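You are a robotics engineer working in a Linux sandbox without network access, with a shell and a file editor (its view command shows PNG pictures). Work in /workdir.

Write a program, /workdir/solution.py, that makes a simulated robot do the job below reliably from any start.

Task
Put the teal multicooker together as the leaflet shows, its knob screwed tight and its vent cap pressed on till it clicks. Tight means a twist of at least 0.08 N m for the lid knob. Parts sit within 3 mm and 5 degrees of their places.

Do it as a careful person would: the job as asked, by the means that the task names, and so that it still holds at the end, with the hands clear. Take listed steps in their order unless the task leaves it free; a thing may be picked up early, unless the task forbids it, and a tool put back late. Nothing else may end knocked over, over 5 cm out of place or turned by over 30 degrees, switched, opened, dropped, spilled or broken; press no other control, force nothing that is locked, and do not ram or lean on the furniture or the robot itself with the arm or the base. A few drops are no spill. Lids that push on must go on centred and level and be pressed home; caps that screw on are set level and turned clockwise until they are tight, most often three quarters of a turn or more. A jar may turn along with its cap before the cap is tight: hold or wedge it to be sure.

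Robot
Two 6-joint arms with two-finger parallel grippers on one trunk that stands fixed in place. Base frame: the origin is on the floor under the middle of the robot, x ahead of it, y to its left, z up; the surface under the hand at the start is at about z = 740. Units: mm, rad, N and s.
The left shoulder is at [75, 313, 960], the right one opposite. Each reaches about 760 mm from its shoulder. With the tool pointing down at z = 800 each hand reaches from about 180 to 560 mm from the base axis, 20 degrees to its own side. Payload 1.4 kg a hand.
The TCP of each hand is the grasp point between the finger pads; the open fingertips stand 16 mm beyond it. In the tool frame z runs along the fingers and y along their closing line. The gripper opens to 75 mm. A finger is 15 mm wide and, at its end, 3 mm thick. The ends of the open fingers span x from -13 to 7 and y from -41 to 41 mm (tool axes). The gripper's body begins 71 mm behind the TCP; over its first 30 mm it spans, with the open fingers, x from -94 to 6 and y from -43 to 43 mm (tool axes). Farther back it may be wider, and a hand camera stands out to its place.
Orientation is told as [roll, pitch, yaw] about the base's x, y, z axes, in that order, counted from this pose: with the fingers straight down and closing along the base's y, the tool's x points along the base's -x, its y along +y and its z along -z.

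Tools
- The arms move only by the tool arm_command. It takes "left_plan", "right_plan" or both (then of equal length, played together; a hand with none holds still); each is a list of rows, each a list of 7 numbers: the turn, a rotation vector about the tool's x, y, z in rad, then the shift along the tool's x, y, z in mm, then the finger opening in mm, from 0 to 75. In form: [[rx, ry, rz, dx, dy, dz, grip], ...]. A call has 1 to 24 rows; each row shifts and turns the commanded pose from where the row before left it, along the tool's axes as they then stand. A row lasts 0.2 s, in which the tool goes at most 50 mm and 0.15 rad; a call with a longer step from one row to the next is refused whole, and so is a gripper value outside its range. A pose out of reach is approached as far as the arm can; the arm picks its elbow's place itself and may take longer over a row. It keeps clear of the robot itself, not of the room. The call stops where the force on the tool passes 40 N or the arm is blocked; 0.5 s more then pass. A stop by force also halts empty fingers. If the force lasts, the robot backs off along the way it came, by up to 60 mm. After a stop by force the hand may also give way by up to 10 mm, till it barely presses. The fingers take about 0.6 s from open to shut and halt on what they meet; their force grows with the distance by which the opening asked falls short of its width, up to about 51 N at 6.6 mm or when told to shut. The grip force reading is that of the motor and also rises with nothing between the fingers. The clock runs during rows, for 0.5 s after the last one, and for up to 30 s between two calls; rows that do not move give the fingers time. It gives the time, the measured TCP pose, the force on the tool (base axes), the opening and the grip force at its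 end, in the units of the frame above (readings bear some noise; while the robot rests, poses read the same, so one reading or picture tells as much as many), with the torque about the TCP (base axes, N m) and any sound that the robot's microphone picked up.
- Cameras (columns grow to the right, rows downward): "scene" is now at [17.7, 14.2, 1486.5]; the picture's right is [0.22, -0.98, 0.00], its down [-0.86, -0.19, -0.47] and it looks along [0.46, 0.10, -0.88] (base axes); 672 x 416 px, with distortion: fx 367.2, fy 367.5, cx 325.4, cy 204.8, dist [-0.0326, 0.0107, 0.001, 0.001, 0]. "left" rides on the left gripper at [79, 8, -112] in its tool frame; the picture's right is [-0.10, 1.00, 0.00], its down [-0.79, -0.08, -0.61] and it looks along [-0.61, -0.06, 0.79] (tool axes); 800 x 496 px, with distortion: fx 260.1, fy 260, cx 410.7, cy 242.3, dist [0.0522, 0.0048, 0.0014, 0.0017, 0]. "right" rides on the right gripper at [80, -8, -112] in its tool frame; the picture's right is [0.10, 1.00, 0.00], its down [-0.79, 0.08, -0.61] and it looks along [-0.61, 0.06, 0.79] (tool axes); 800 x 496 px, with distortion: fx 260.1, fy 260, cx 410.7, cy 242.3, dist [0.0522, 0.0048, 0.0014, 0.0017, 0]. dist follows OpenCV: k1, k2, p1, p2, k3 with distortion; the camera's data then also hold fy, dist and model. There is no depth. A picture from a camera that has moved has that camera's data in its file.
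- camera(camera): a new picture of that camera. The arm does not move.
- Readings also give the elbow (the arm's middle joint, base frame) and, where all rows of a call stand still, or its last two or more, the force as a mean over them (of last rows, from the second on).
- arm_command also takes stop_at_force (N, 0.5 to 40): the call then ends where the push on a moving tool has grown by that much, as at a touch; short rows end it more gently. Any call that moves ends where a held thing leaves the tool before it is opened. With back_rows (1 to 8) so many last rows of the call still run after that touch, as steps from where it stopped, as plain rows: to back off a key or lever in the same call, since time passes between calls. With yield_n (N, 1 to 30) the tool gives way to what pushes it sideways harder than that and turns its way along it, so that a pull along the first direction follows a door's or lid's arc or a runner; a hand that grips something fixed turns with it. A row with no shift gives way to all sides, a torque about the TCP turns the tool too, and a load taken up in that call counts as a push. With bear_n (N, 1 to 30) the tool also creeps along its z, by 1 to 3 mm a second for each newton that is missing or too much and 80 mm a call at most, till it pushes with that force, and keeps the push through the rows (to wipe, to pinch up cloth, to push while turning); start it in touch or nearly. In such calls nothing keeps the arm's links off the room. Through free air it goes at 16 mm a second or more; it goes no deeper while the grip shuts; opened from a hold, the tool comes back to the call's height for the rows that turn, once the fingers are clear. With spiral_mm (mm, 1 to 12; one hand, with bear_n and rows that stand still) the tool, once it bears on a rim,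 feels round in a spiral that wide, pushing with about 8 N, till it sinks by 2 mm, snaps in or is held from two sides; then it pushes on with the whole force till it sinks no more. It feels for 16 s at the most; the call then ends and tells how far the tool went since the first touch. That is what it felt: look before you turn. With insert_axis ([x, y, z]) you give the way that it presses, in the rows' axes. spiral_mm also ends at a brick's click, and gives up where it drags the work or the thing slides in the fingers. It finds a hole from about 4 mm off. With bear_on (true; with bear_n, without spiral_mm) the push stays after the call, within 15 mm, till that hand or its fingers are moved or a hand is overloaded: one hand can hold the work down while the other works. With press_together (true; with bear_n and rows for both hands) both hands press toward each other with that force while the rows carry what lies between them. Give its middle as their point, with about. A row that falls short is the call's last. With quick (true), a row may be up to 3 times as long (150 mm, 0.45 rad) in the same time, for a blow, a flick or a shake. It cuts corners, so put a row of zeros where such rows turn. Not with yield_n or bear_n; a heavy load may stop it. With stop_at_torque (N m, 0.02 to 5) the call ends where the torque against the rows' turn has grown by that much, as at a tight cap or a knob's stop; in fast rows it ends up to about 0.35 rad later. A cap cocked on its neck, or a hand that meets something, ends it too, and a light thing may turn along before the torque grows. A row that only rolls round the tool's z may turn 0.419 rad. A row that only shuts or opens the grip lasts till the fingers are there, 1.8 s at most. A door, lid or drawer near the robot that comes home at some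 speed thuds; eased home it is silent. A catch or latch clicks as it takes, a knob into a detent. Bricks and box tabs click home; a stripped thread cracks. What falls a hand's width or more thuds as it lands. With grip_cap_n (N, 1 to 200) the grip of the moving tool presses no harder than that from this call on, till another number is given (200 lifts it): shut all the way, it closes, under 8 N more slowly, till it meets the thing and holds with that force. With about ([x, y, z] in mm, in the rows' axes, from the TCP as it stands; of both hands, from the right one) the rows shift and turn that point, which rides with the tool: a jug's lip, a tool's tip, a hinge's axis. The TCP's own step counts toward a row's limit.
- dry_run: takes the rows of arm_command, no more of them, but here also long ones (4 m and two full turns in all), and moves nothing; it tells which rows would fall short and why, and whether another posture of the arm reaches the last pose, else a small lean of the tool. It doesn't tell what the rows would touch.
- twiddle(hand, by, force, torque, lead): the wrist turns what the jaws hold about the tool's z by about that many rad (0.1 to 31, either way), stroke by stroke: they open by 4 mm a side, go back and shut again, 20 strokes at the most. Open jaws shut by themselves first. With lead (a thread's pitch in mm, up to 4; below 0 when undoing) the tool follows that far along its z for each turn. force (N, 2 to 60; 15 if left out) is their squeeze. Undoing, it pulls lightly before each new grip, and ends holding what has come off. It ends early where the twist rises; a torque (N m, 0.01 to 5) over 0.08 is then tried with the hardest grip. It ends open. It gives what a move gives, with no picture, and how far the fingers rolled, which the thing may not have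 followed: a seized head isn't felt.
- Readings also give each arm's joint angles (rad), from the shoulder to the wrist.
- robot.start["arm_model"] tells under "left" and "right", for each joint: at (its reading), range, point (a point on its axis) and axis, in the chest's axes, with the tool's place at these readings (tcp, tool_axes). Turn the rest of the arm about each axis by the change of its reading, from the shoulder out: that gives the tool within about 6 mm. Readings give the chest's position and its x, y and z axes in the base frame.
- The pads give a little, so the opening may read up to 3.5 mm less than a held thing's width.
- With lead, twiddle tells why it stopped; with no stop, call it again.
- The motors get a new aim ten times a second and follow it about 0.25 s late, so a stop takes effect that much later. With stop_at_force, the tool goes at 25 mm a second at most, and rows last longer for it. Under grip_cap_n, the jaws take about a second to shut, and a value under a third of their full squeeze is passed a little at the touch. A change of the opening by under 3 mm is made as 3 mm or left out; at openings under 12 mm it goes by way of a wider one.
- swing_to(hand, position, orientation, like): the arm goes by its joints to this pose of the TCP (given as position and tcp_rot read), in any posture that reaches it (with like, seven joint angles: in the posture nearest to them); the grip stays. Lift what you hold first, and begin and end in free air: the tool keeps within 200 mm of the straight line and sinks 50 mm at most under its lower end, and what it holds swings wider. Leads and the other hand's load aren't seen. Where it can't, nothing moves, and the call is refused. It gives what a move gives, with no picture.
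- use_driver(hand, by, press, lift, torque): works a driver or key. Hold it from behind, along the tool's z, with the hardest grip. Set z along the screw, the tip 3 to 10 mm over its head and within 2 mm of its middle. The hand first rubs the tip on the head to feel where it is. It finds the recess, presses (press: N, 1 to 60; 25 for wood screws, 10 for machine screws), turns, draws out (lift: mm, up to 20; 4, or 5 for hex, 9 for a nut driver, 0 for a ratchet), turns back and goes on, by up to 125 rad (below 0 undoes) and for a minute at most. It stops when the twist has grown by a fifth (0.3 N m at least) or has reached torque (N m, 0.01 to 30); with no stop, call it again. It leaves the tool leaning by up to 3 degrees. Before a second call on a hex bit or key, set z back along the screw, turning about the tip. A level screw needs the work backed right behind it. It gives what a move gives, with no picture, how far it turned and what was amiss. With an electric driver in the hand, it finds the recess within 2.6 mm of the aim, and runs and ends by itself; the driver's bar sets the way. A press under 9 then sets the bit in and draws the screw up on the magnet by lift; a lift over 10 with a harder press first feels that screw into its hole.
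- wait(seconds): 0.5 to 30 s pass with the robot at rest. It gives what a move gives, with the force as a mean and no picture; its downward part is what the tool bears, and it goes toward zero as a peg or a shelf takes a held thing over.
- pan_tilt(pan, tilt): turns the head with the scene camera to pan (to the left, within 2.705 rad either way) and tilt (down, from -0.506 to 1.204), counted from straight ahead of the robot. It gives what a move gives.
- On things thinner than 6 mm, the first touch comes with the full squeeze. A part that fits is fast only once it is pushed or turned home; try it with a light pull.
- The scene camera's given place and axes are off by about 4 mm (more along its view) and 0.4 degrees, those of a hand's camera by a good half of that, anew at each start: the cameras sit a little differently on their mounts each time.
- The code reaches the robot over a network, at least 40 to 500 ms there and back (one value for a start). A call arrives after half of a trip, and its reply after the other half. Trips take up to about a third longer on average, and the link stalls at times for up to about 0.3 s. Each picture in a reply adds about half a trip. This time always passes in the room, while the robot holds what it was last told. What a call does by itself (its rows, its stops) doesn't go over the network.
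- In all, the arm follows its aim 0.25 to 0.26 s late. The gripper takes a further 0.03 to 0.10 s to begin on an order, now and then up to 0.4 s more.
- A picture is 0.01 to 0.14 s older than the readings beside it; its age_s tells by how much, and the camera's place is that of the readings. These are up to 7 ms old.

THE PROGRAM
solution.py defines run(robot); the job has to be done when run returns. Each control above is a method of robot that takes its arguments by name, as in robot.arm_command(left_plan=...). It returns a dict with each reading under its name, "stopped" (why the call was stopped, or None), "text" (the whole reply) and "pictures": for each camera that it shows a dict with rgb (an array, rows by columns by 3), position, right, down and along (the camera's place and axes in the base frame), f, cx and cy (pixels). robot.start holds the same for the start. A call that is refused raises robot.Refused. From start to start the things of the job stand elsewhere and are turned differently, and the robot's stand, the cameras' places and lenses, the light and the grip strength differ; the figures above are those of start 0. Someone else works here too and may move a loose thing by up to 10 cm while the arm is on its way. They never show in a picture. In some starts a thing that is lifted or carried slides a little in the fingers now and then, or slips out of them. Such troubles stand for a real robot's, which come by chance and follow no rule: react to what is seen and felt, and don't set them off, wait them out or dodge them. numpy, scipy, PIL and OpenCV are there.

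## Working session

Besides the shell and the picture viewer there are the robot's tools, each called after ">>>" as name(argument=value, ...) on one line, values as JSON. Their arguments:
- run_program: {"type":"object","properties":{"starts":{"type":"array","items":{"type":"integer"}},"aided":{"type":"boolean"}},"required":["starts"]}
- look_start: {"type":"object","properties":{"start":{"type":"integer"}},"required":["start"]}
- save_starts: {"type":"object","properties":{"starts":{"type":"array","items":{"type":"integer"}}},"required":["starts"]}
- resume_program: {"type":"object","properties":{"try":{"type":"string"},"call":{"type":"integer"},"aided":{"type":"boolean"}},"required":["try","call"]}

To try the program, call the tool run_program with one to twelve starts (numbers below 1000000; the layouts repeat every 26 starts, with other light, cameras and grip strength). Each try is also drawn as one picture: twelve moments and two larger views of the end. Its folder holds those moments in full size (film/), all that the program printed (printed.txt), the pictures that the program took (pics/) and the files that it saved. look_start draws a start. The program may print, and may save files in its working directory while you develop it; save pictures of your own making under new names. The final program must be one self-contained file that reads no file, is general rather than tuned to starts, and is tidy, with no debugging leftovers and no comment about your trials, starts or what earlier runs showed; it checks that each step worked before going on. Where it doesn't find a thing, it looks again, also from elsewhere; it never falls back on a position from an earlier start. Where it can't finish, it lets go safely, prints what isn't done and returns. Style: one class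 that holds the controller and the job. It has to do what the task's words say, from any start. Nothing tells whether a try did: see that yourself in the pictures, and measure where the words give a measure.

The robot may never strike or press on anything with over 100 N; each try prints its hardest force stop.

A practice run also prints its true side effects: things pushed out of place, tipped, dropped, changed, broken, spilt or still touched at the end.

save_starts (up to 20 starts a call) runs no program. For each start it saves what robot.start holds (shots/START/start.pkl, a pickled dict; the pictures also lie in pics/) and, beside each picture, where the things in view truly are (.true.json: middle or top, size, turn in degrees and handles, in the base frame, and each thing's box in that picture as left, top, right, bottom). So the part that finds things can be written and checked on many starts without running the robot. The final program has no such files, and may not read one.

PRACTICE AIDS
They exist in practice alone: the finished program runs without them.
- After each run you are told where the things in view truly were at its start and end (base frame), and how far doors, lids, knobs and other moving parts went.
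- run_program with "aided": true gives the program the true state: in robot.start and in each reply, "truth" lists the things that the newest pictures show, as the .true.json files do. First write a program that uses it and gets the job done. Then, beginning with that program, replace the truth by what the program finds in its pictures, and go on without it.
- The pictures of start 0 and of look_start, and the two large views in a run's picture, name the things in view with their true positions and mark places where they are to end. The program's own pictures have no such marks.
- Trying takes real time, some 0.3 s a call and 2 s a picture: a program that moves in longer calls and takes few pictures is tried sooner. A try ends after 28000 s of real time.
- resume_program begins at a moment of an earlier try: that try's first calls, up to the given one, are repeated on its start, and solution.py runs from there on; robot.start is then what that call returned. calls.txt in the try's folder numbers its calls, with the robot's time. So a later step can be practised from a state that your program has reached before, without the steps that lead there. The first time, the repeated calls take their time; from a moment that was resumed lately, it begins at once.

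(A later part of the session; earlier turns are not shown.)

```bash
cd /workdir; sed -n 1,300p src/b_see.py
```

```text
Setback = RuntimeError


class Assembler:
    """The controller and the job."""

    def __init__(self, robot):
        self.robot = robot
        self.random = np.random.default_rng(0)
        self.bounds = None
        self.gains = {}
        self.heard = ""
        self.searched = False
        self.arms = {hand: self.make_arm(hand, robot.start) for hand in HANDS}
        self.parts = {name: self.make_part(name, 54 + 6 * i + np.arange(6)) for i, name in enumerate(SHAPES)}
        self.start_filter()

    def make_part(self, name, rows):
        """pose is None while the part is lost or merged into the lid, and last is where it was before. aimed tells
        whether its turn is sure, enough is the share of its edges that a close look has to show, and refuted lists
        the places where that failed."""
        return SimpleNamespace(
            name=name, rows=rows, shape=SHAPES[name], grips=GRIPS[name], period=PERIODS.get(name, 0.0), pose=None,
            last=None, refuted=[], riders=[], holder=None, dropped=False, lying=False, aimed=False, seated=False, merged=False,
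            proud=0.0, play=1.7, enough=0.5 if name == "pot" else 0.55,
            failures={key: np.zeros(len(self.TILTS)) for key in itertools.product(HANDS, (False, True))})

    @staticmethod
    def set_stance(part, lying):
        """Gives a part that may fall over the model for standing or for lying."""
        if part.name in LYING:
            part.shape, part.grips = (LYING[part.name], LYING_GRIPS[part.name]) if lying else (SHAPES[part.name], GRIPS[part.name])
            part.lying, part.period = lying, 360 * DEG if lying else PERIODS.get(part.name, 0.0)

    # ------------------------------------------------------------ the arms

    def make_arm(self, hand, start):
        """The arm's dimensions from its model: a turning base, three joints in one plane and a wrist."""
        model, joints = start["arm_model"][hand], [0, 1, 3, 4, 5, 6]
        at, limits, points, axes = (np.array(model[key], float)[joints] for key in ("at", "range", "point", "axis"))
        points = points + start["chest position"]
        tool = frame(np.add(model["tcp"], start["chest position"]),
                     Rotation.from_matrix(np.transpose(model["tool_axes"])).as_matrix())
        heading = np.arctan2(-axes[1, 0], axes[1, 1])
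        plane = upright(points[0], heading)
        flat = carry(invert(plane), points)
        along = (points[5] - points[4]) @ axes[4]
        wrist = points[4] + along * axes[4]
        links = np.diff(np.vstack([flat[1:4], carry(invert(plane), [wrist])]), axis=0)
        arm = SimpleNamespace(
            hand=hand, rows=24 * HANDS.index(hand) + np.arange(24), base=points[0], shoulder=flat[1] * [1, 0, 1],
            lengths=norm(links), wrist=carry(invert(tool), [wrist])[0], signs=np.ones(6), zeros=np.zeros(6),
            limits=limits, held=None, opening=40.0, bias=np.zeros(6), push=0.0)
        arm.signs[[0, 4, 5]] = np.sign([axes[0, 2], axes[4] @ plane[:3, 0], axes[5] @ tool[:3, 2]])
        arm.zeros = at - self.joints_for(arm, tool)
        self.take_readings(arm, start)
        arm.aim = arm.joints
        arm.mount = invert(arm.read) @ self.given_pose(start["pictures"][hand])
        return arm

    @staticmethod
    def links_at(arm, joints):
        """The frames at base, shoulder, elbow, forearm's end, wrist and TCP."""
        angles = (joints - arm.zeros) * arm.signs
        steps = [arm.base, arm.shoulder, *np.outer(arm.lengths, UP)]
        poses = [np.eye(4)]
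        for k, axis in enumerate((2, 1, 1, 1, 0)):
            poses.append(poses[-1] @ frame(steps[k], turn(np.multiply.outer(angles[..., k], np.eye(3)[axis]))))
        poses.append(poses[-1] @ upright((0, 0, 0), angles[..., 5]) @ frame(-arm.wrist))
        return np.stack(poses[1:], axis=-3)

    @staticmethod
    def joints_for(arm, tool):
        """The joint angles that put the TCP at a pose; NaN where it is out of reach."""
        wrist = carry(tool, [arm.wrist])[..., 0, :] - arm.base
        heading = np.arctan2(wrist[..., 1], wrist[..., 0])
        axes = turn(np.multiply.outer(-heading, UP)) @ tool[..., :3, :3]
        pitch = np.arctan2(axes[..., 0, 2], axes[..., 2, 2]) % (2 * np.pi)
        lean = -np.arcsin(np.clip(axes[..., 1, 2], -1, 1))
        roll = np.arctan2(axes[..., 1, 0], axes[..., 1, 1])
        upper, fore, last = arm.lengths
        out = np.hypot(wrist[..., 0], wrist[..., 1]) - arm.shoulder[0] - last * np.sin(pitch)
        high = wrist[..., 2] - arm.shoulder[2] - last * np.cos(pitch)
        with np.errstate(invalid="ignore"):
            elbow = np.arccos((out ** 2 + high ** 2 - upper ** 2 - fore ** 2) / (2 * upper * fore))
        shoulder = np.arctan2(out, high) - np.arctan2(fore * np.sin(elbow), upper + fore * np.cos(elbow))
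        return np.stack([heading, shoulder, elbow, pitch - shoulder - elbow, lean, roll], -1) * arm.signs + arm.zeros

    def take_readings(self, arm, reply):
        axes = Rotation.from_euler("xyz", reply[arm.hand + "_tcp_rot"]).as_matrix() @ FINGERS_DOWN
        self.set_read_pose(arm, frame(reply[arm.hand + "_position"], axes))
        arm.gap = reply[arm.hand + "_finger_gap"]

    def set_read_pose(self, arm, pose):
        joints = self.joints_for(arm, pose)
        if np.isfinite(joints).all():
            arm.joints = joints
        arm.read = pose

    # ---------------------------------------------------------- the filter
    # Rows of an arm: joint offsets, base error, camera mount error, and a wobble of the hand that is
    # forgotten as the arm moves. Then the scene camera's error, and the error of each part's pose.

    WOBBLE = np.array([0.6, 0.6, 0.6, 0.003, 0.003, 0.003])
    ARM_ERRORS = np.r_[0.007, 0.008, 0.008, 0.05, 0.035, 0.05, 15, 15, 6, 0.005, 0.005, 0.005,
                       2.5, 2.5, 3.0, 0.004, 0.004, 0.004, WOBBLE]

    def start_filter(self):
        self.errors = np.zeros(54)
        self.cover = np.diag(np.r_[self.ARM_ERRORS, self.ARM_ERRORS, 4, 4, 7, 0.007, 0.007, 0.007,
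                                   np.zeros(6 * len(self.parts))] ** 2)
        for arm in self.arms.values():
            arm.seen_at = arm.joints
            slope = self.slope_of(lambda: self.tool(arm), arm.rows)
            self.update(slope, np.diag([1 / 6.0 ** 2] * 3 + [0] * 3), np.zeros(6), np.zeros((6, 6)))

    def doubt_arm(self, arm, share):
        """Takes back some of what was learnt about the arm: so much of its first uncertainty is added."""
        self.cover[arm.rows[:12], arm.rows[:12]] += (share * self.ARM_ERRORS[:12]) ** 2

    def true_links(self, arm, joints):
        error = self.errors[arm.rows]
        links = self.base_error(arm) @ self.links_at(arm, joints + error[:6])
        links[..., 5, :, :] = links[..., 5, :, :] @ twist(error[18:])
        return links

    def base_error(self, arm):
        return frame(arm.base) @ twist(self.errors[arm.rows[6:12]]) @ frame(-arm.base)

    def tool(self, arm):
        """Where the TCP truly is."""
        return self.true_links(arm, arm.joints)[5]

    def joints_to_reach(self, arm, tool):
        """The joint readings at which the TCP truly is at this pose."""
        error = self.errors[arm.rows]
        return self.joints_for(arm, invert(self.base_error(arm)) @ tool @ invert(twist(error[18:]))) - error[:6]

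    def place_of(self, part):
        return self.tool(part.holder) @ part.pose if part.holder else part.pose

    def eye_of(self, view):
        if view.arm is None:
            return view.given @ twist(self.errors[48:54])
        return self.tool(view.arm) @ view.arm.mount @ twist(self.errors[view.arm.rows[12:18]])

    def slope_of(self, pose_now, rows):
        """How a pose changes, in its own axes, with these rows of the errors."""
        slope, back = np.zeros((6, len(self.cover))), invert(pose_now())
        for row in rows:
            self.errors[row] += 1e-4
            slope[:, row] = twist_of(back @ pose_now()) / 1e-4
            self.errors[row] -= 1e-4
        return slope

    def update(self, slope, information, pull, noise):
        shared = self.cover @ slope.T
        gain = shared @ np.linalg.inv(np.eye(6) + information @ (slope @ shared + noise))
        change = gain @ pull
        self.cover -= gain @ information @ shared.T
        self.cover = (self.cover + self.cover.T) / 2
        self.errors += change[:54]
        for part in self.known_parts():
            part.pose = part.pose @ twist(change[part.rows])

    def known_parts(self):
        return [part for part in self.parts.values() if part.pose is not None]

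    def load_of(self, part):
        """The part and all that is seated on it."""
        load = {part.name: part}
        for other in self.known_parts():
            if other.seated and not other.holder and SEATS[other.name].under in load:
                load[other.name] = other
        return list(load.values())

    def allow(self, part, spread):
        """Allows that the part, with all that is on it, has made a move of this covariance."""
        moves = np.zeros((len(self.cover), 6))
        for other in self.load_of(part):
            moves[other.rows] = adjoint(invert(other.pose) @ part.pose)
            moves[other.rows[5]] *= bool(other.period)
        self.cover += moves @ spread @ moves.T

    def loosen(self, part, shift, tilt=0.0, yaw=0.0, rise=0.0):
        self.allow(part, np.diag([shift, shift, rise, tilt, tilt, yaw * bool(part.period)]) ** 2)

    def rest(self, part):
        """Takes it as given that the part lies level on its seat."""
        seat = SEATS[part.name]
        under = self.parts[seat.under]
        relative = invert(under.pose) @ part.pose
        wanted = upright(seat.place + part.proud * UP, yaw_of(relative))
        slope = np.zeros((6, len(self.cover)))
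        slope[:, part.rows], slope[:, under.rows] = np.eye(6), -adjoint(invert(relative))
        information = np.diag([1 / 3, 1 / 3, 1 / (0.25 + seat.proud / 4), 1 / 0.003, 1 / 0.003, 0]) ** 2
        self.update(slope, information, information @ twist_of(invert(relative) @ wanted), np.zeros((6, 6)))

    def put(self, part, pose, shift, holder=None, **doubt):
        """Starts the part's estimate anew; a held part's pose is told in the tool's frame."""
        part.pose, part.holder = pose, holder
        self.cover[part.rows, :] = self.cover[:, part.rows] = 0
        self.loosen(part, shift, **doubt)

    def hand_over(self, part, holder):
        """Tells the part's pose from now on in this arm's tool frame, or with None in the base frame."""
        arm, old = holder or part.holder, part.pose

        def pose_now():
            return (invert(self.tool(arm)) if holder else self.tool(arm)) @ old

        change = np.eye(len(self.cover))
        change[part.rows] += self.slope_of(pose_now, arm.rows)
        self.cover = change @ self.cover @ change.T
        part.pose, part.holder, arm.held = pose_now(), holder, holder and part

    # -------------------------------------------------------- the pictures

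    @staticmethod
    def given_pose(picture):
        axes = np.array([picture[key] for key in ("right", "down", "along")], float).T
        return frame(picture["position"], Rotation.from_matrix(axes).as_matrix())

    @staticmethod
    def pixels(view, points):
        """Pixels of points in the camera's frame; far off the picture for those that it cannot see."""
        depth = np.maximum(points[..., 2], 1e-3)
        x, y = points[..., 0] / depth, points[..., 1] / depth
        k1, k2, p1, p2 = view.dist[:4]
        square = np.minimum(x * x + y * y, 4.0)
        scale = 1 + k1 * square + k2 * square ** 2
        bent = np.stack([x * scale + 2 * p1 * x * y + p2 * (square + 2 * x * x),
                         y * scale + 2 * p2 * x * y + p1 * (square + 2 * y * y)], -1)
        return np.where(square[..., None] < 4, bent * view.focal + view.centre, -1000.0)

    @staticmethod
    def sample(image, pixels):
        flat = pixels.reshape(len(pixels), -1, 2).astype(np.float32)
        return cv2.remap(image, flat, None, cv2.INTER_LINEAR).reshape(pixels.shape[:-1] + image.shape[2:])

    def make_view(self, camera, picture):
        view = SimpleNamespace(
            camera=camera, arm=self.arms.get(camera), given=self.given_pose(picture), dist=picture["dist"],
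            focal=np.array([picture["f"], picture["fy"]]), centre=np.array([picture["cx"], picture["cy"]]))
        if view.arm:
            self.set_read_pose(view.arm, view.given @ invert(view.arm.mount))
            self.forget_wobble(view.arm)
        rgb = picture["rgb"].astype(np.float32)
        view.open = self.open_pixels(view, rgb.shape[:2])
        view.rgb = rgb * self.white_balance(view, rgb)
        view.slopes = []
        for blur in (0.7, 2.0):
            smooth = cv2.GaussianBlur(self.opponents(view.rgb), (0, 0), blur)
            view.slopes.append([cv2.Sobel(smooth, -1, *way, scale=(0.5 + 0.7 * blur) / 8) for way in ((1, 0), (0, 1))])
        return view

    @staticmethod
    def opponents(rgb):
        """Brightness, yellow against blue, and green against red."""
        mix = np.array([[1 / 3, 0.75, -1.1], [1 / 3, 0.75, 1.1], [1 / 3, -1.5, 0]], np.float32)
        return rgb.astype(np.float32) @ mix

    @staticmethod
    def warmth(rgb):
        return (rgb[..., 0] - rgb[..., 2]) / (rgb[..., 0] + rgb[..., 2] + 30)

    def forget_wobble(self, arm):
        kept = 0.97 * np.exp(-np.abs(arm.joints - arm.seen_at).sum() / 0.5)
        rows, arm.seen_at = arm.rows[18:], arm.joints
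        self.errors[rows] *= kept
        self.cover[rows, :] *= kept
        self.cover[:, rows] *= kept
        self.cover[rows, rows] += (1 - kept ** 2) * self.WOBBLE ** 2

    def open_pixels(self, view, size):
        """1 where the picture isn't covered by an arm; the camera's own fingers are left to the ray casts."""
        grid = np.stack(np.meshgrid(np.arange(1.5, size[1], 4), np.arange(1.5, size[0], 4)), -1)
        flat = cv2.undistortPoints(((grid - view.centre) / view.focal).reshape(-1, 1, 2), np.eye(3), np.array(view.dist))
        rays = np.c_[flat[:, 0], np.ones(len(flat))]
        rays = rays @ self.eye_of(view)[:3, :3].T / norm(rays)[:, None]
        eye, hidden = self.eye_of(view)[:3, 3], np.zeros(len(rays), bool)
        for arm in self.arms.values():
            if arm is view.arm:
                tool = self.tool(arm)
                hidden |= np.isfinite(first_hit(RAIL, carry(invert(tool), [eye])[0], rays @ tool[:3, :3])[0])
            else:
                balls, radii = self.balls_of(arm, arm.joints, arm.gap)
                hidden |= (rays @ (balls - eye).T > np.sqrt(np.abs(norm(balls - eye) ** 2 - (radii + 10) ** 2))).any(1)
        mask = 1 - hidden.reshape(grid.shape[:2]).astype(np.float32)
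        mask[[0, -1]] = mask[:, [0, -1]] = 0
        return cv2.resize(mask, size[::-1])

    def white_balance(self, view, rgb):
        """Gains that give the bare table its usual colour."""
        x0, y0, y1 = (self.bounds.front, self.bounds.right, self.bounds.left) if self.bounds else (320, -400, 450)
        spots = np.array(list(itertools.product(np.arange(x0 + 15, x0 + 380, 15), np.arange(y0 + 15, y1, 15), [TABLE_Z])))
        eye = self.eye_of(view)
        pixels = self.pixels(view, carry(invert(eye), spots))
```

```bash
cd /workdir; sed -n 301,600p src/b_see.py
```

```text
        bare = (self.sample(view.open, pixels) > 0.9) & (self.cast(view, spots - eye[:3, 3])[1] == WOOD)
        colours = self.sample(rgb, pixels)[bare]
        gains = self.gains.get(view.camera, np.ones(3))
        warmth = self.warmth(colours * gains)
        if len(colours) > 40 and (np.percentile(warmth, 80) > 0.15 or view.camera not in self.gains):
            wood = colours[np.abs(warmth - np.percentile(warmth, 80)) < 0.035]
            gains = self.gains[view.camera] = COLOURS[WOOD] / np.maximum(np.median(wood, 0), 20)
        return gains.astype(np.float32)

    def cast(self, view, rays, bodies=None):
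        """Depth and colour of what the camera should see along rays given in the base frame."""
        eye, rays = self.eye_of(view)[:3, 3], rays / norm(rays)[:, None]
        if bodies is None:
            bodies = [(part.shape, self.place_of(part)) for part in self.known_parts()]
        if view.arm:
            bodies = bodies + [(FINGER, self.finger_pose(view.arm, side)) for side in (-1, 1)]
        depth, colour = np.full(len(rays), np.inf), np.full(len(rays), WOOD)
        for shape, pose in bodies:
            back = invert(pose)
            reach, paint = first_hit(shape, carry(back, [eye])[0], rays @ back[:3, :3].T)
            depth, colour = np.minimum(depth, reach), np.where(reach < depth, paint, colour)
        return depth, colour

    def finger_pose(self, arm, side):
        return self.tool(arm) @ frame((0, side * arm.gap / 2, 0), np.diag([1, side, 1]))

    # ------------------------------------------------ fitting parts to edges

    def edges_of(self, view, part, pose):
        """The part's edges that the camera sees at this pose, with the change of colour to expect at each."""
        eye = self.eye_of(view)
        relative = invert(eye) @ pose
        scale = norm(carry(relative, [part.shape.middle])[0]) / view.focal[0]
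        points, directions = outline_points(part.shape, invert(relative)[:3, 3], max(3.5 * scale, 1.5))
        inside = self.sample(view.open, self.pixels(view, carry(relative, points))) > 0.9
        points, directions = points[inside], directions[inside]
        rays = carry(pose, points) - eye[:3, 3]
        across = np.cross(directions @ pose[:3, :3].T, rays)
        across *= (norm(rays) / np.maximum(norm(across), 1e-9) / view.focal[0])[:, None]
        bodies = [(other.shape, pose if other is part else self.place_of(other)) for other in self.known_parts()]
        if part.pose is None:
            bodies += [(part.shape, pose)] + [(rider.shape, pose @ place) for rider, place in part.riders]
        fan = np.vstack([rays + step * across for step in (-1.8, -0.3, 0.3, 1.8)])
        depth, colour = (a.reshape(4, -1) for a in self.cast(view, fan, bodies))
        behind = depth[1:3] - norm(rays)
        keep = (behind.max(0) > -1.2) & (behind.min(0) < 0.6 + 2 * scale) & (colour != ROBOT).all(0)
        keep &= (colour[0] == colour[1]) & (colour[2] == colour[3])
        keep &= (behind.min(0) > -8) | (behind.max(0) > 1e3)
        keep &= (colour[1] != colour[2]) | (behind.max(0) > 4 + 4 * scale)
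        return self.expect(points[keep], directions[keep], colour[1, keep], colour[2, keep])

    def expect(self, points, directions, before, after):
        """Dark or strongly coloured stuff gives an edge a known sign; elsewhere brightness may go either way. The
        cooker's lining mirrors a dark part, which then hardly shows against it."""
        sides = np.array([before, after])
        dark = np.isin(sides, (BLACK, SHADE, ROBOT)).any(0) & (before != after)
        vivid = np.isin(sides, (TEAL, RED)).any(0) & (before != after)
        wooden = (sides == WOOD).any(0)
        change = self.opponents(COLOURS[after] - COLOURS[before])
        change[:, 0] *= np.where(dark, 1, 0.2)
        change *= ((dark | vivid | wooden) / np.maximum(norm(change), 1e-6))[:, None]
        faint = (before == after) | dark & (sides == LINING).any(0)
        return SimpleNamespace(points=points, directions=directions, change=change,
                               either=np.select([dark | vivid, wooden], [0, 0.4], 0.7),
                               trust=np.select([faint, dark | vivid | wooden], [0.4, 1.0], 0.7))

    def projected(self, view, edges, relative):
        """The edges' pixels, their normals, and how the pixels move with a twist of the part."""
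        pixels = self.pixels(view, carry(relative, edges.points))
        moves = [np.eye(3)[k] for k in range(3)] + [np.cross(np.eye(3)[k], edges.points) for k in range(3)]
        slope = np.stack([(self.pixels(view, carry(relative, edges.points + 1e-4 * move)) - pixels) / 1e-4
                          for move in moves], -1)
        along = np.einsum("nij,nj->ni", slope[..., :3], edges.directions)
        return pixels, along[:, ::-1] * [1, -1] / np.maximum(norm(along), 1e-9)[:, None], slope

    def evidence(self, view, edges, pixels, normals, level=0):
        """How strongly the picture shows each edge at its row of pixels."""
        right, down = (self.sample(image, pixels) for image in view.slopes[level])
        nx, ny = normals.T[:, :, None, None]
        across, along = right * nx + down * ny, right * ny - down * nx
        change, either = edges.change[:, None], edges.either[:, None]
        signed = (across * change).sum(-1) - 0.5 * np.abs((along * change).sum(-1))
        return np.maximum(signed, either * np.maximum(np.abs(across[..., 0]) - 0.5 * np.abs(along[..., 0]), 0))

    def nearest_edges(self, view, edges, pixels, normals, window):
        """The distance along its normal to each edge in the picture, and how sure that is."""
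        steps = np.arange(-window - 1, window + 1.01, 0.5)
        profile = self.evidence(view, edges, pixels[:, None] + steps[:, None] * normals[:, None], normals)
        inner = profile[:, 2:-2]
        peaks = (inner >= profile[:, 1:-3]) & (inner > profile[:, 3:-1])
        merit = peaks * inner / (inner + 6) * np.exp(-0.5 * (steps[2:-2] / (0.6 * window)) ** 2)
        best, each = merit.argmax(1) + 2, np.arange(len(pixels))
        low, top, high = (profile[each, best + k] for k in (-2, 0, 2))
        offset = steps[best] + np.clip(0.5 * (low - high) / np.minimum(low - 2 * top + high, -1e-6), -0.5, 0.5)
        return offset, (merit.max(1) > 0) * top ** 2 / (top ** 2 + 2.5 ** 2)

    def rough_fit(self, view, edges, relative, cover):
        """Searches the likely twists of the part for the one that lays its edges best on the picture."""
        pixels, normals, slope = self.projected(view, edges, relative)
        values, vectors = np.linalg.eigh(cover)
        root = vectors * np.sqrt(np.maximum(values, 0))
        spread = np.sqrt(np.square(np.einsum("ni,nij->nj", normals, slope) @ root).sum(1).mean())
        if spread < 1.0:
            return np.zeros(6)
        some = self.random.permutation(len(pixels))[:110]
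        edges = SimpleNamespace(**{key: value[some] for key, value in vars(edges).items()})
        draws = 1.3 * self.random.standard_normal((int(np.clip(60 * spread ** 2, 300, 5000)), 6))
        for level, width in ((1, 3.0), (1, 1.5), (0, 0.8), (0, 0)):
            tried = pixels[some, None] + np.einsum("nij,kj->nki", slope[some] @ root, draws)
            strength = self.evidence(view, edges, tried, normals[some], level)
            merit = edges.trust @ (strength / (strength + 4)) / edges.trust.sum() - 0.004 * np.square(draws).sum(1)
            best = draws[np.argsort(-merit)[:8]]
            draws = np.vstack([best, np.repeat(best, 40, 0) + self.random.standard_normal((320, 6)) * min(width / spread, 0.7)])
        return root @ best[0]

    def fine_fit(self, view, edges, relative, cover, change, windows):
        """Pulls the edges onto those of the picture: the twist, what the picture tells, and the share found."""
        for window in windows:
            pixels, normals, slope = self.projected(view, edges, relative @ twist(change))
            offset, sure = self.nearest_edges(view, edges, pixels, normals, window)
            slope = np.einsum("ni,nij->nj", normals, slope)
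            wanted, miss = offset + slope @ change, offset
            for _ in range(3):
                weight = edges.trust * sure / (1 + (miss / (0.3 * window)) ** 2) ** 2 / 0.8 ** 2
                information, pull = slope.T @ (slope * weight[:, None]), slope.T @ (weight * wanted)
                change = cover @ np.linalg.solve(np.eye(6) + information @ cover, pull)
                miss = wanted - slope @ change
        found = (edges.trust * sure * (np.abs(miss) < 1.1)).sum()
        return SimpleNamespace(change=change, information=information, pull=pull, share=found / edges.trust.sum(),
                               support=found - 0.5 * edges.trust.sum())

    MODEL_NOISE = np.diag([0.3, 0.3, 0.3, 0.003, 0.003, 0.004]) ** 2

    def model_noise(self, view, part, pose):
        """How far a fit may be off however well the edges agree: more from afar, and in a small part's distance."""
        sight = carry(invert(pose), [self.eye_of(view)[:3, 3]])[0] - part.shape.middle
        distance = np.r_[sight, 0, 0, 0] * 0.25 / part.shape.size
        return self.MODEL_NOISE * max(1.0, norm(sight) / 180) ** 2 + np.outer(distance, distance)

    def slope_in_view(self, view, part):
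        """How the part's pose as the camera sees it changes with the filter's rows."""
        rows = view.arm.rows if view.arm else np.arange(48, 54)
        if part.holder is view.arm and view.arm:
            rows = rows[12:18]
        elif part.holder:
            rows = np.r_[rows, part.holder.rows]
        slope = self.slope_of(lambda: invert(self.eye_of(view)) @ self.place_of(part), rows)
        slope[:, part.rows] = np.eye(6)
        return slope

    def fit(self, view, part, pose, cover):
        """Fits the part's edges near a pose; None where too little of it is in sight."""
        relative, edges = invert(self.eye_of(view)) @ pose, self.edges_of(view, part, pose)
        if edges.trust.sum() < 8:
            return None
        fit = SimpleNamespace(change=self.rough_fit(view, edges, relative, cover))
        wide = norm(relative[:3, 3]) < 4 * part.shape.size and np.trace(cover[:3, :3]) > 50
        for windows in ((8, 6, 4.5), (3.5, 2.5), (2, 2))[0 if wide else 1:]:
            edges = self.edges_of(view, part, pose @ twist(fit.change))
            if edges.trust.sum() < 8:
                return None
            fit = self.fine_fit(view, edges, relative, cover, fit.change, windows)
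        fit.pose = pose @ twist(fit.change)
        if fit.change @ np.linalg.solve(cover, fit.change) > 45:
            fit.share = min(fit.share, 0.4)
        return fit

    def cover_in_view(self, view, part):
        slope = self.slope_in_view(view, part)
        return slope, slope @ self.cover @ slope.T + self.model_noise(view, part, self.place_of(part))

    def best_fit(self, view, part, cover, tries):
        """The best of a few fits near the part's estimate."""
        best = self.fit(view, part, self.place_of(part), cover)
        for _ in range(tries - 1):
            if best and best.share < 0.72:
                other = self.fit(view, part, self.place_of(part), cover)
                best = other if other and other.share > best.share else best
        return best

    def measure(self, view, part, wanted=False):
        """Fits the part near its estimate and keeps a good fit; a wanted part may also have made a sudden move.

        Returns the share of its edges that were found, or None if it is out of sight.
        """
        slope, cover = self.cover_in_view(view, part)
        fit = self.best_fit(view, part, cover, 3 if wanted else 1)
        if wanted and fit and fit.share < 0.75:
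            sinking = np.r_[self.place_of(part)[2, :3], 0, 0, 0] * 9.0 * bool(part.holder)
            jump = 15 ** 2 * self.slack_of(part) + np.outer(sinking, sinking)
            far = self.best_fit(view, part, cover + jump, 2)
            if far and far.share > max(part.enough + 0.05, fit.share + 0.15):
                self.allow(part, jump)
                fit = far
        if fit and fit.share >= (part.enough if wanted else 0.65):
            self.update(slope, fit.information, fit.pull, self.model_noise(view, part, fit.pose))
        return fit and fit.share

    def measure_yaw(self, view, part):
        """Scores every turn that the part may have, and keeps the one that the picture clearly bears out."""
        scores, yaws = self.vent_scores(view, part) if part.name == "lid" else self.outline_scores(view, part)
        yaw = wrap(yaws[scores.argmax()], part.period)
        if scores.max() > scores[np.abs(wrap(yaws - yaw, part.period)) > 25 * DEG].max(initial=0) + 1:
            self.reframe(part, upright((0, 0, 0), yaw))
            self.loosen(part, 0.5, yaw=(2 if part.shape is SHAPES["lid"] else 8) * DEG)
            view.shares[part.name] = self.measure(view, part, wanted=True)
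            part.aimed = (view.shares[part.name] or 0) >= part.enough

    def reframe(self, part, pose):
        """Moves the part's estimate, with its uncertainty, to a pose told in its own frame."""
        part.pose, change = part.pose @ pose, adjoint(invert(pose))
        self.cover[part.rows, :] = change @ self.cover[part.rows, :]
        self.cover[:, part.rows] = self.cover[:, part.rows] @ change.T

    def vent_scores(self, view, lid):
        """For each turn of the lid, how well the vent's red cap or dark mouth shows where it would be."""
        yaws, around = np.arange(360) * DEG, np.arange(8) * 45 * DEG
        eye, places = self.eye_of(view), self.place_of(lid) @ upright((0, 0, 0), yaws)
        capped = self.parts["cap"].merged
        top, radii = (35.0, (4.0, 8.0)) if capped else (VENT_TOP, (1.2, 3.5))
        spots = [(VENT_X + out + r * np.cos(angle), r * np.sin(angle), top)
                 for out in (-1.6, -0.8, 0, 0.8, 1.6) for r in radii for angle in around]
        rgb = self.sample(view.rgb, self.pixels(view, carry(invert(eye) @ places, spots))).reshape(360, -1, 2, 8, 3)
        if capped:
            redness = (rgb[..., 0] - rgb[..., 1]) / (rgb[..., 0] + rgb[..., 1] + 30)
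            return 3 * np.clip((redness - 0.15) / 0.15, 0, 1).mean((1, 2, 3)), yaws
        mouth, lip = np.moveaxis(rgb.mean(-1), 2, 0)
        contrast = np.sort((lip - mouth) / (lip + mouth + 20), -1)[..., :2].mean(-1).max(1)
        rays = carry(places, [(VENT_X, 0, VENT_TOP)])[:, 0] - eye[:3, 3]
        return contrast / 0.07 * (self.cast(view, rays)[0] > norm(rays) - 6), yaws

    def outline_scores(self, view, part):
        """For each turn of the part, how many of its edges the picture shows."""
        self.loosen(part, 2.0)
        cover = self.cover_in_view(view, part)[1]
        cover[5, :] = cover[:, 5] = 0
        cover[5, 5] = (8 * DEG) ** 2
        pose, found = self.place_of(part), [(0.0, 0.0)]
        for yaw in np.arange(0, part.period - 1e-6, (180 if part.name == "cooker" else 15) * DEG):
            axes = np.kron(np.eye(2), turn(yaw * UP))
            fit = self.fit(view, part, pose @ upright((0, 0, 0), yaw), axes.T @ cover @ axes)
            if fit:
                found.append((fit.support / 2.5, yaw + fit.change[5]))
        return np.array(found).T

    def measure_fingers(self, view):
        """Finds how the hand camera sits on the hand from the edges of the fingers."""
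        arm = view.arm
        lines = np.array([(np.array(line) + [0, arm.gap / 2, 0]) * [1, side, 1] for side in (-1, 1) for line in FINGER_EDGES])
        ways = np.repeat(lines[:, 1] - lines[:, 0], 12, 0)
        points = np.repeat(lines[:, 0], 12, 0) + np.tile(np.linspace(0, 1, 12), 4)[:, None] * ways
        finger_first = np.repeat([False, True, True, False], 12)
        edges = self.expect(points, ways / norm(ways)[:, None], *np.where([finger_first, ~finger_first], ROBOT, STEEL))
        relative = invert(self.eye_of(view)) @ self.tool(arm)
        slope = self.slope_of(lambda: invert(self.eye_of(view)) @ self.tool(arm), arm.rows[12:18])
        cover = slope @ self.cover @ slope.T
        change = self.rough_fit(view, edges, relative, cover)
        fit = self.fine_fit(view, edges, relative, cover, change, (3, 2, 2))
        if fit.share > 0.75:
            self.update(slope, fit.information, fit.pull, 2 * self.MODEL_NOISE)
        return fit.share

    def slack_of(self, part):
        """The spread of the small moves that the part makes unnoticed: in the hand it sinks and swings."""
        if not part.holder:
            shift = 0.1 if part.seated else 0.35
            return np.diag([shift, shift, 0, 0, 0, 0.004 * bool(part.period)]) ** 2
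        tool = invert(part.pose)
        pads, angle = carry(tool, [PAD])[0], 0.3 * DEG * (part.shape.size / 70) ** 2
        moves = [np.r_[np.cross(pads, axis), axis] * angle for axis in tool[:3, :3].T]
        moves = np.vstack([moves, np.diag([0.08, 0.08, 0.35, 0, 0, 0])]) * [1, 1, 1, 1, 1, bool(part.period)]
        return moves.T @ moves

    def measure_all(self, view, wanted=()):
        """Measures the wanted parts and those that are well in sight, the large and near ones first."""
        back, shares = invert(self.eye_of(view)), {}
        middles = {part.name: carry(back @ self.place_of(part), [part.shape.middle]) for part in self.known_parts()}
        sizes = {name: self.parts[name].shape.size / norm(middle[0]) for name, middle in middles.items()}
        for name in sorted(sizes, key=sizes.get, reverse=True):
            part, in_sight = self.parts[name], self.sample(view.open, self.pixels(view, middles[name]))[0] > 0.9
            if name in wanted or not part.holder and (not view.arm or in_sight and sizes[name] > 0.04):
                self.allow(part, self.slack_of(part) * (1 if part.holder or part.seated else 0.2))
                shares[name] = self.measure(view, part, name in wanted)
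        return shares
```

```bash
cd /workdir; cat src/c_find.py src/e_move.py
```

```text
    # ------------------------------------------------------- finding parts

    CELL = 2.5
    PLAN = np.stack(np.meshgrid(np.arange(100, 1000, CELL), np.arange(-800, 850, CELL), [TABLE_Z], indexing="ij"),
                    -1)[:, :, 0]

    def plan_view(self, view):
        """The picture laid on the table's plane: for each colour, from -1 (not it) to 1 (it), 0 where hidden."""
        pixels = self.pixels(view, carry(invert(self.eye_of(view)), self.PLAN))
        rgb = self.sample(cv2.GaussianBlur(view.rgb, (0, 0), 0.6), pixels)
        light, warm = rgb.mean(-1), self.warmth(rgb)
        teal = (rgb[..., 1] - rgb[..., 0]) / (rgb[..., 1] + rgb[..., 0] + 30)

        def above(value, level, width):
            return np.clip((value - level) / width, -1, 1)

        plain = np.minimum(above(-warm, -0.185, 0.04), above(-teal, -0.08, 0.04))
        maps = {WOOD: np.minimum.reduce([above(warm, 0.185, 0.04), above(teal, -0.25, 0.05), above(light, 60, 20)]),
                TEAL: above(teal, 0.06, 0.06), RED: above(-teal, 0.25, 0.1),
                BLACK: np.minimum(above(-light, -85, 25), above(-np.abs(teal), -0.2, 0.05)),
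                **dict.fromkeys((WHITE, STEEL, LINING), np.minimum(plain, above(light, 85, 25))),
                GREY: np.minimum.reduce([plain, above(light, 40, 15), above(-light, -140, 30)]),
                SHADE: np.minimum(plain, above(-light, -160, 30)), "seen": 1.0}
        seen = self.sample(view.open, pixels)
        return {colour: (value * seen).astype(np.float32) for colour, value in maps.items()}

    def find_table(self, maps):
        """The table's front and side edges, where the wood ends."""
        xs, ys = self.PLAN[:, 0, 0], self.PLAN[0, :, 1]

        def steps(profile):
            return np.convolve(profile, np.r_[np.ones(8), 0, -np.ones(8)], "same")

        wood = np.maximum(maps[WOOD], 0)
        front = xs[np.where((xs > 170) & (xs < 420), steps(wood[:, np.abs(ys - 50) < 400].mean(1)), -np.inf).argmax()]
        across = steps(wood[(xs > front) & (xs < front + 400)].mean(0))
        width = np.subtract.outer(ys, ys)
        pairs = np.where((np.abs(width - TABLE_WIDTH) < 25) & (np.abs(ys + 500) < 150), -np.subtract.outer(across, across), -np.inf)
        left, right = ys[list(np.unravel_index(pairs.argmax(), pairs.shape))]
        return SimpleNamespace(front=front, right=right, left=left)

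    def clear_known(self, view, maps):
        """The maps without what the known parts cover, and without the background around the table."""
        seen = self.cast(view, self.PLAN.reshape(-1, 3) - self.eye_of(view)[:3, 3])[1].reshape(self.PLAN.shape[:2])
        free = cv2.erode((seen == WOOD).astype(np.float32), np.ones((3, 3)))
        x, y, table = self.PLAN[..., 0], self.PLAN[..., 1], self.bounds
        top = (x > table.front) & (x < table.front + 430) & (y > table.right) & (y < table.left)
        return {colour: np.where(top | (colour == "seen"), value, 0 if colour == WOOD else np.minimum(value, 0.3)) * free
                for colour, value in maps.items()}

    def match(self, view, maps, shape, pose, reach):
        """Slides the part's outline over the maps around a pose. Returns the best score, up to 1, and its pose."""
        eye, origin = self.eye_of(view)[:3, 3], self.PLAN[0, 0, :2]
        corners = carry(pose, shape.corners)
        if corners[:, 2].max() > eye[2] - 40:
            return -1.0, pose
        shadow = eye[:2] + (corners[:, :2] - eye[:2]) * ((eye[2] - TABLE_Z) / (eye[2] - corners[:, 2:]))
        steps, size = int(reach / self.CELL), np.array(self.PLAN.shape[:2])
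        low = np.clip(((shadow.min(0) - origin) / self.CELL).astype(int) - 5, steps, size - steps)
        high = np.clip(((shadow.max(0) - origin) / self.CELL).astype(int) + 7, steps, size - steps)
        if (high - low).min() < 8:
            return -1.0, pose
        patch = self.PLAN[low[0]:high[0], low[1]:high[1]]
        rays = (patch.reshape(-1, 3) - eye) @ pose[:3, :3]
        depth, colour = first_hit(shape, carry(invert(pose), [eye])[0], rays / norm(rays)[:, None])
        body, colour = np.isfinite(depth).reshape(patch.shape[:2]), colour.reshape(patch.shape[:2])
        if not body.any():
            return -1.0, pose
        rim = (cv2.dilate(body.astype(np.uint8), np.ones((9, 9))) > 0) & ~body
        paints = np.unique(colour[body])
        weights = {paint: body & (colour == paint) for paint in paints}
        total = sum(np.sqrt(weight.sum()) for weight in weights.values())
        weights = {paint: 0.7 * weight / np.sqrt(weight.sum()) / total for paint, weight in weights.items()}
        weights[WOOD] = 0.3 * rim / max(rim.sum(), 1)
        window = np.s_[low[0] - steps:high[0] + steps, low[1] - steps:high[1] + steps]
        scores = sum(cv2.matchTemplate(maps[paint][window], weight.astype(np.float32), cv2.TM_CCORR)
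                     for paint, weight in weights.items())
        scores /= np.maximum(cv2.matchTemplate(maps["seen"][window], sum(weights.values()).astype(np.float32), cv2.TM_CCORR), 0.65)
        scale = self.CELL * (eye[2] - corners[:, 2].mean()) / (eye[2] - TABLE_Z)
        moves = (np.stack(np.indices(scores.shape), -1) - steps) * scale
        x, y, table = pose[0, 3] + moves[..., 0], pose[1, 3] + moves[..., 1], self.bounds
        scores[(x < table.front) | (x > table.front + 450) | (y < table.right) | (y > table.left)] = -1
        best = np.unravel_index(scores.argmax(), scores.shape)
        return float(scores[best]), shifted(pose, (*moves[best], 0))

    def search(self, view, maps, part):
        """The poses on the table where the part may stand, the best first."""
        table, step = self.bounds, 130 if view.arm is None else 70
        cells = itertools.product(np.arange(table.front + step / 2, table.front + 460, step),
                                  np.arange(table.right + step / 2, table.left + step / 2, step), [TABLE_Z])
        rough_yaws = np.arange(0, 360, 30) * DEG if part.lying else (0, 90 * DEG) if part.name == "paddle" else (0,)
        rough = sorted((self.match(view, maps, part.shape, upright(cell, yaw), 0.65 * step)
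                        for cell in cells for yaw in rough_yaws), key=lambda found: -found[0])
        places = []
        for score, pose in rough:
            if score > max(0.05, rough[0][0] - 0.3) and all(norm(pose[:3, 3] - p) > 25 for p in places):
                places.append(pose[:3, 3])
        yaws = np.arange(0, part.period, 15 * DEG) if part.period and part.name != "lid" else [0.0]
        if part.riders:
            yaws = yaw_of(part.last) + np.arange(-4, 5) * 15 * DEG
        found = [max((self.match(view, maps, part.shape, upright(place, yaw), 15) for yaw in yaws),
                     key=lambda found: found[0]) for place in places[:3]]
        return sorted(found, key=lambda found: -found[0])

    def sightings(self, view, maps, part):
        """The fits of the part on the table that its colours and edges bear out; a dropped one may have fallen over."""
        found = []
        for lying in (False, True)[:1 + (part.dropped and part.name in LYING)]:
            self.set_stance(part, lying)
            cover = np.diag([5, 5, 0, 0, 0, 8 * DEG * bool(part.period)]) ** 2 + self.MODEL_NOISE
            for score, pose in [] if found else self.search(view, maps, part):
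                refuted = sum(norm(pose[:2, 3] - place) < 25 for place in part.refuted) > 1
                fit = score > part.enough - 0.25 and not refuted and self.fit(view, part, pose, cover)
                if fit and fit.share > part.enough and score + fit.share > part.enough + 0.5:
                    found.append((score + fit.share, part, lying, fit))
        return found

    def find_parts(self, view):
        """Looks for the parts whose places aren't known: first those that no other can pass for, the surest first."""
        maps = self.plan_view(view)
        if self.bounds is None:
            self.bounds = self.find_table(maps)
        small = ("cap", "knob", "cup", "paddle")
        for names in (("cooker", "pot", "rack", "lid"), ("basket",), small, small):
            missing = [part for part in self.missing() if part.name in names]
            free = self.clear_known(view, maps) if missing else None
            found = [entry for part in missing for entry in self.sightings(view, free, part)]
            for _, part, lying, fit in sorted(found, key=lambda entry: -entry[0]):
                if part.pose is None:
                    self.set_stance(part, lying)
                    if not self.overlaps(part, fit.pose):
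                        self.adopt(view, part, fit)
        for part in self.missing():
            if part.last is not None and part.name in SEATS and self.parts[SEATS[part.name].under].pose is not None:
                self.find_on_seat(view, part)

    def find_on_seat(self, view, part):
        """Looks whether a part that was lost has come to lie on its seat, or askew above it."""
        self.set_stance(part, False)
        seat, place = SEATS[part.name], self.seat_of(part)
        cover = np.diag([6, 6, 7, 7 * DEG, 7 * DEG, 15 * DEG * (part.name in ("cup", "paddle"))]) ** 2 + self.MODEL_NOISE
        fits = [self.fit(view, part, upright(place[:3, 3] + rise * UP, yaw_of(part.last)), cover)
                for rise in np.arange(0, seat.entry + 12, 6)]
        fit = max((fit for fit in fits if fit and fit.share > 0.7), key=lambda fit: fit.support, default=None)
        if fit and norm((part.last - place)[:2, 3]) < 100:
            self.put(part, fit.pose, 3.0, tilt=2 * DEG, yaw=5 * DEG, rise=3.0)
            part.aimed, part.proud = not part.period, seat.proud
            part.seated = tilt_of(fit.pose) < 5 * DEG and fit.pose[2, 3] - place[2, 3] < seat.proud + 4
            if part.seated:
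                self.rest(part)

    def overlaps(self, part, pose):
        """Whether the part could not stand there because of a part that is known."""
        def girth(shape):
            return np.abs(shape.corners[shape.corners[:, 2] < 25, 1]).max()

        return any(norm(other.pose[:2, 3] - pose[:2, 3]) < girth(part.shape) + girth(other.shape) - 8
                   for other in self.known_parts() if not other.holder and other is not part)

    def adopt(self, view, part, fit):
        """Takes a fit of a part that stands on the table as its new estimate."""
        pose = upright((*fit.pose[:2, 3], TABLE_Z), yaw_of(fit.pose))
        for rider, place in part.riders:
            self.put(rider, pose @ place, 1.0, tilt=0.2 * DEG, yaw=2 * DEG, rise=0.3)
        self.put(part, pose, 30.0, yaw=10 * DEG * (part.name != "lid"))
        part.aimed, part.riders = not part.period or bool(part.riders), []
        self.update(self.slope_in_view(view, part), fit.information, fit.pull - fit.information @ fit.change,
                    self.model_noise(view, part, fit.pose))

    # -------------------------------------------------------------- moving
    # arm.aim is the command in joint angles. It runs ahead of the readings by what the arm's push
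    # needs, and by a bias that is learnt from each free move's miss.

    STIFFNESS = np.array([80e3, 80e3, 80e3, 10e3, 10e3, 10e3])
    PARKED = np.array([0.0, -0.35, 1.25, 1.1, np.pi / 2, 0.0])

    def call(self, control, **arguments):
        try:
            reply = getattr(self.robot, control)(**arguments)
        except self.robot.Refused as refusal:
            raise Setback(f"the robot refused {control}: {refusal}") from refusal
        self.heard += reply.get("heard") or ""
        for arm in self.arms.values():
            self.take_readings(arm, reply)
        return reply

    def command(self, arm, aims):
        """Runs a row to each aim, and checks that the hand still has its part. False if they were cut short."""
        steps = self.steps_between(arm, np.vstack([arm.aim, aims])).round(9)
        reply = self.call("arm_command", **{arm.hand + "_plan": [[*step, float(arm.opening)] for step in steps.tolist()]})
        arm.aim, complete = aims[-1], not reply["stopped"] and "out of reach" not in reply["text"]
        if not complete:
            arm.aim, arm.bias, arm.push = arm.joints, np.zeros(6), max(arm.push, 0.0)
        if arm.held and not arm.opening and arm.gap < 1.2:
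            self.lose(arm)
        return complete

    def lose(self, arm):
        part, arm.push, arm.bias = arm.held, 0.0, np.zeros(6)
        self.hand_over(part, None)
        if part.seated:
            self.loosen(part, 2.0, tilt=2 * DEG, yaw=5 * DEG, rise=3.0)
        else:
            part.dropped = True
            self.forget(part)
        raise Setback(f"the {part.name} slipped out of the fingers")

    def send(self, arm, aims, pace):
        """Leads the command through joint angles, at about so many mm a row. False if it was cut short."""
        corners = np.vstack([arm.aim, aims])
        fine = along(corners, np.linspace(0, 1, 12 * len(corners) - 11))
        steps = self.steps_between(arm, fine)
        gone = np.r_[0, np.cumsum(np.maximum(norm(steps[:, 3:]), 330 * norm(steps[:, :3])) + 1e-9)]
        time = np.linspace(0, 1, int(gone[-1] / pace) + 2)
        eased = time - 0.55 * np.sin(2 * np.pi * time) / (2 * np.pi)
        aims = along(fine, np.interp(eased * gone[-1], gone, np.linspace(0, 1, len(fine))))
        return all(self.command(arm, aims[first:first + 24]) for first in range(1, len(aims), 24))

    def steps_between(self, arm, joints):
        poses = self.links_at(arm, joints)[:, 5]
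        steps = invert(poses[:-1]) @ poses[1:]
        return np.c_[turn_of(steps[:, :3, :3]), steps[:, :3, 3]]

    def working_point(self, arm):
        """The point of the tool's frame that has to be put exactly: the held part's foot, or the pads."""
        return arm.held.pose[:3, 3] if arm.held else PAD

    def give(self, arm, joints):
        """How far the joints give way to each newton that bears down on the working point."""
        nudged = joints[..., None, :] + 1e-3 * np.vstack([np.zeros(6), np.eye(6)])
        heights = carry(self.links_at(arm, nudged)[..., 5, :, :], [self.working_point(arm)])[..., 0, 2]
        return (heights[..., 1:] - heights[..., :1]) / 1e-3 / self.STIFFNESS

    def hardest_push(self, arm, joints):
        """The most that the arm can bear down with before its command is too far ahead of it."""
        sag = self.links_at(arm, joints + self.give(arm, joints))[..., 5, :3, :] - self.links_at(arm, joints)[..., 5, :3, :]
        return np.minimum(105 / norm(sag[..., 3]), 0.48 / norm(norm(sag[..., :3])))

    def drive(self, arm, path, pace=28.0, learn=True):
        """Moves through joint readings, allowing for friction and load."""
        path = np.atleast_2d(path)
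        if not np.isfinite(path).all():
            raise Setback("a pose is out of reach")
        aims = np.clip(path + arm.bias + arm.push * self.give(arm, path), arm.limits[:, 0] + 0.01, arm.limits[:, 1] - 0.01)
        arrived = self.send(arm, aims, pace)
        if arrived and learn:
            arm.bias = arm.bias + 0.6 * np.clip(path[-1] - arm.joints, -0.04, 0.04)
        return arrived

    def slide(self, arm, tool, pace=12.0, learn=True):
        """Moves the TCP straight to a true pose."""
        start = self.tool(arm)
        count = int(norm(tool[:3, 3] - start[:3, 3]) / 25 + norm(turn_of(start[:3, :3].T @ tool[:3, :3])) / 0.2) + 1
        poses = np.array([between(start, tool, (k + 1) / count) for k in range(count)])
        return self.drive(arm, self.joints_to_reach(arm, poses), pace, learn)

    def miss(self, arm, tool):
        """How far the working point lies from where it would be with the TCP at this pose."""
        point = [self.working_point(arm)]
        return (carry(self.tool(arm), point) - carry(tool, point))[0]

    def settle(self, arm, tool, within, tries=6):
        """Corrects the pose till the working point is within so many mm sideways."""
        for attempt in range(tries):
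            miss = self.miss(arm, tool)
            twisted = norm(turn_of(self.tool(arm)[:3, :3].T @ tool[:3, :3]))
            if norm(miss[:2]) < within * (1 + 0.1 * attempt) and abs(miss[2]) < 1.0 + within and twisted < 0.02:
                return
            if attempt >= 2 and norm(miss) > 12 or not self.slide(arm, tool):
                raise Setback(f"the {arm.hand} hand is held up")

    def travel(self, arm, joints):
        """Moves through free air to these joint readings, with the other arm out of the way."""
        if not np.isfinite(joints).all():
            raise Setback("a pose is out of reach")
        for other in self.arms.values():
            if other is not arm:
                self.park(other)
        arrived = self.drive(arm, self.route(arm, joints), 20.0 if arm.held else 28.0)
        if not arrived or norm(self.miss(arm, self.true_links(arm, joints)[5])) > 30:
            raise Setback(f"the {arm.hand} arm was stopped on its way")

    def park(self, arm):
        """Lifts the arm out of the way and out of the scene camera's sight."""
        if np.abs(arm.joints - self.PARKED).max() > 0.1:
            self.drive(arm, self.route(arm, self.PARKED) if self.bounds else self.PARKED)

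    def set_fingers(self, arm, opening):
        arm.opening = opening
        self.command(arm, [arm.aim] * 2)

    def look(self, camera, *wanted):
        """Takes a picture and measures the parts in it. view.shares tells how well each was seen."""
        view = self.make_view(camera, self.robot.camera(camera=camera)["pictures"][camera])
        if view.arm and not view.arm.held and np.trace(self.cover[np.ix_(*[view.arm.rows[12:15]] * 2)]) > 1.5:
            self.measure_fingers(view)
        view.shares = self.measure_all(view, {part.name for part in wanted})
        for part in {part.name: part for part in wanted}.values():
            if not part.aimed and not part.holder and view.shares[part.name]:
                self.measure_yaw(view, part)
        return view
```

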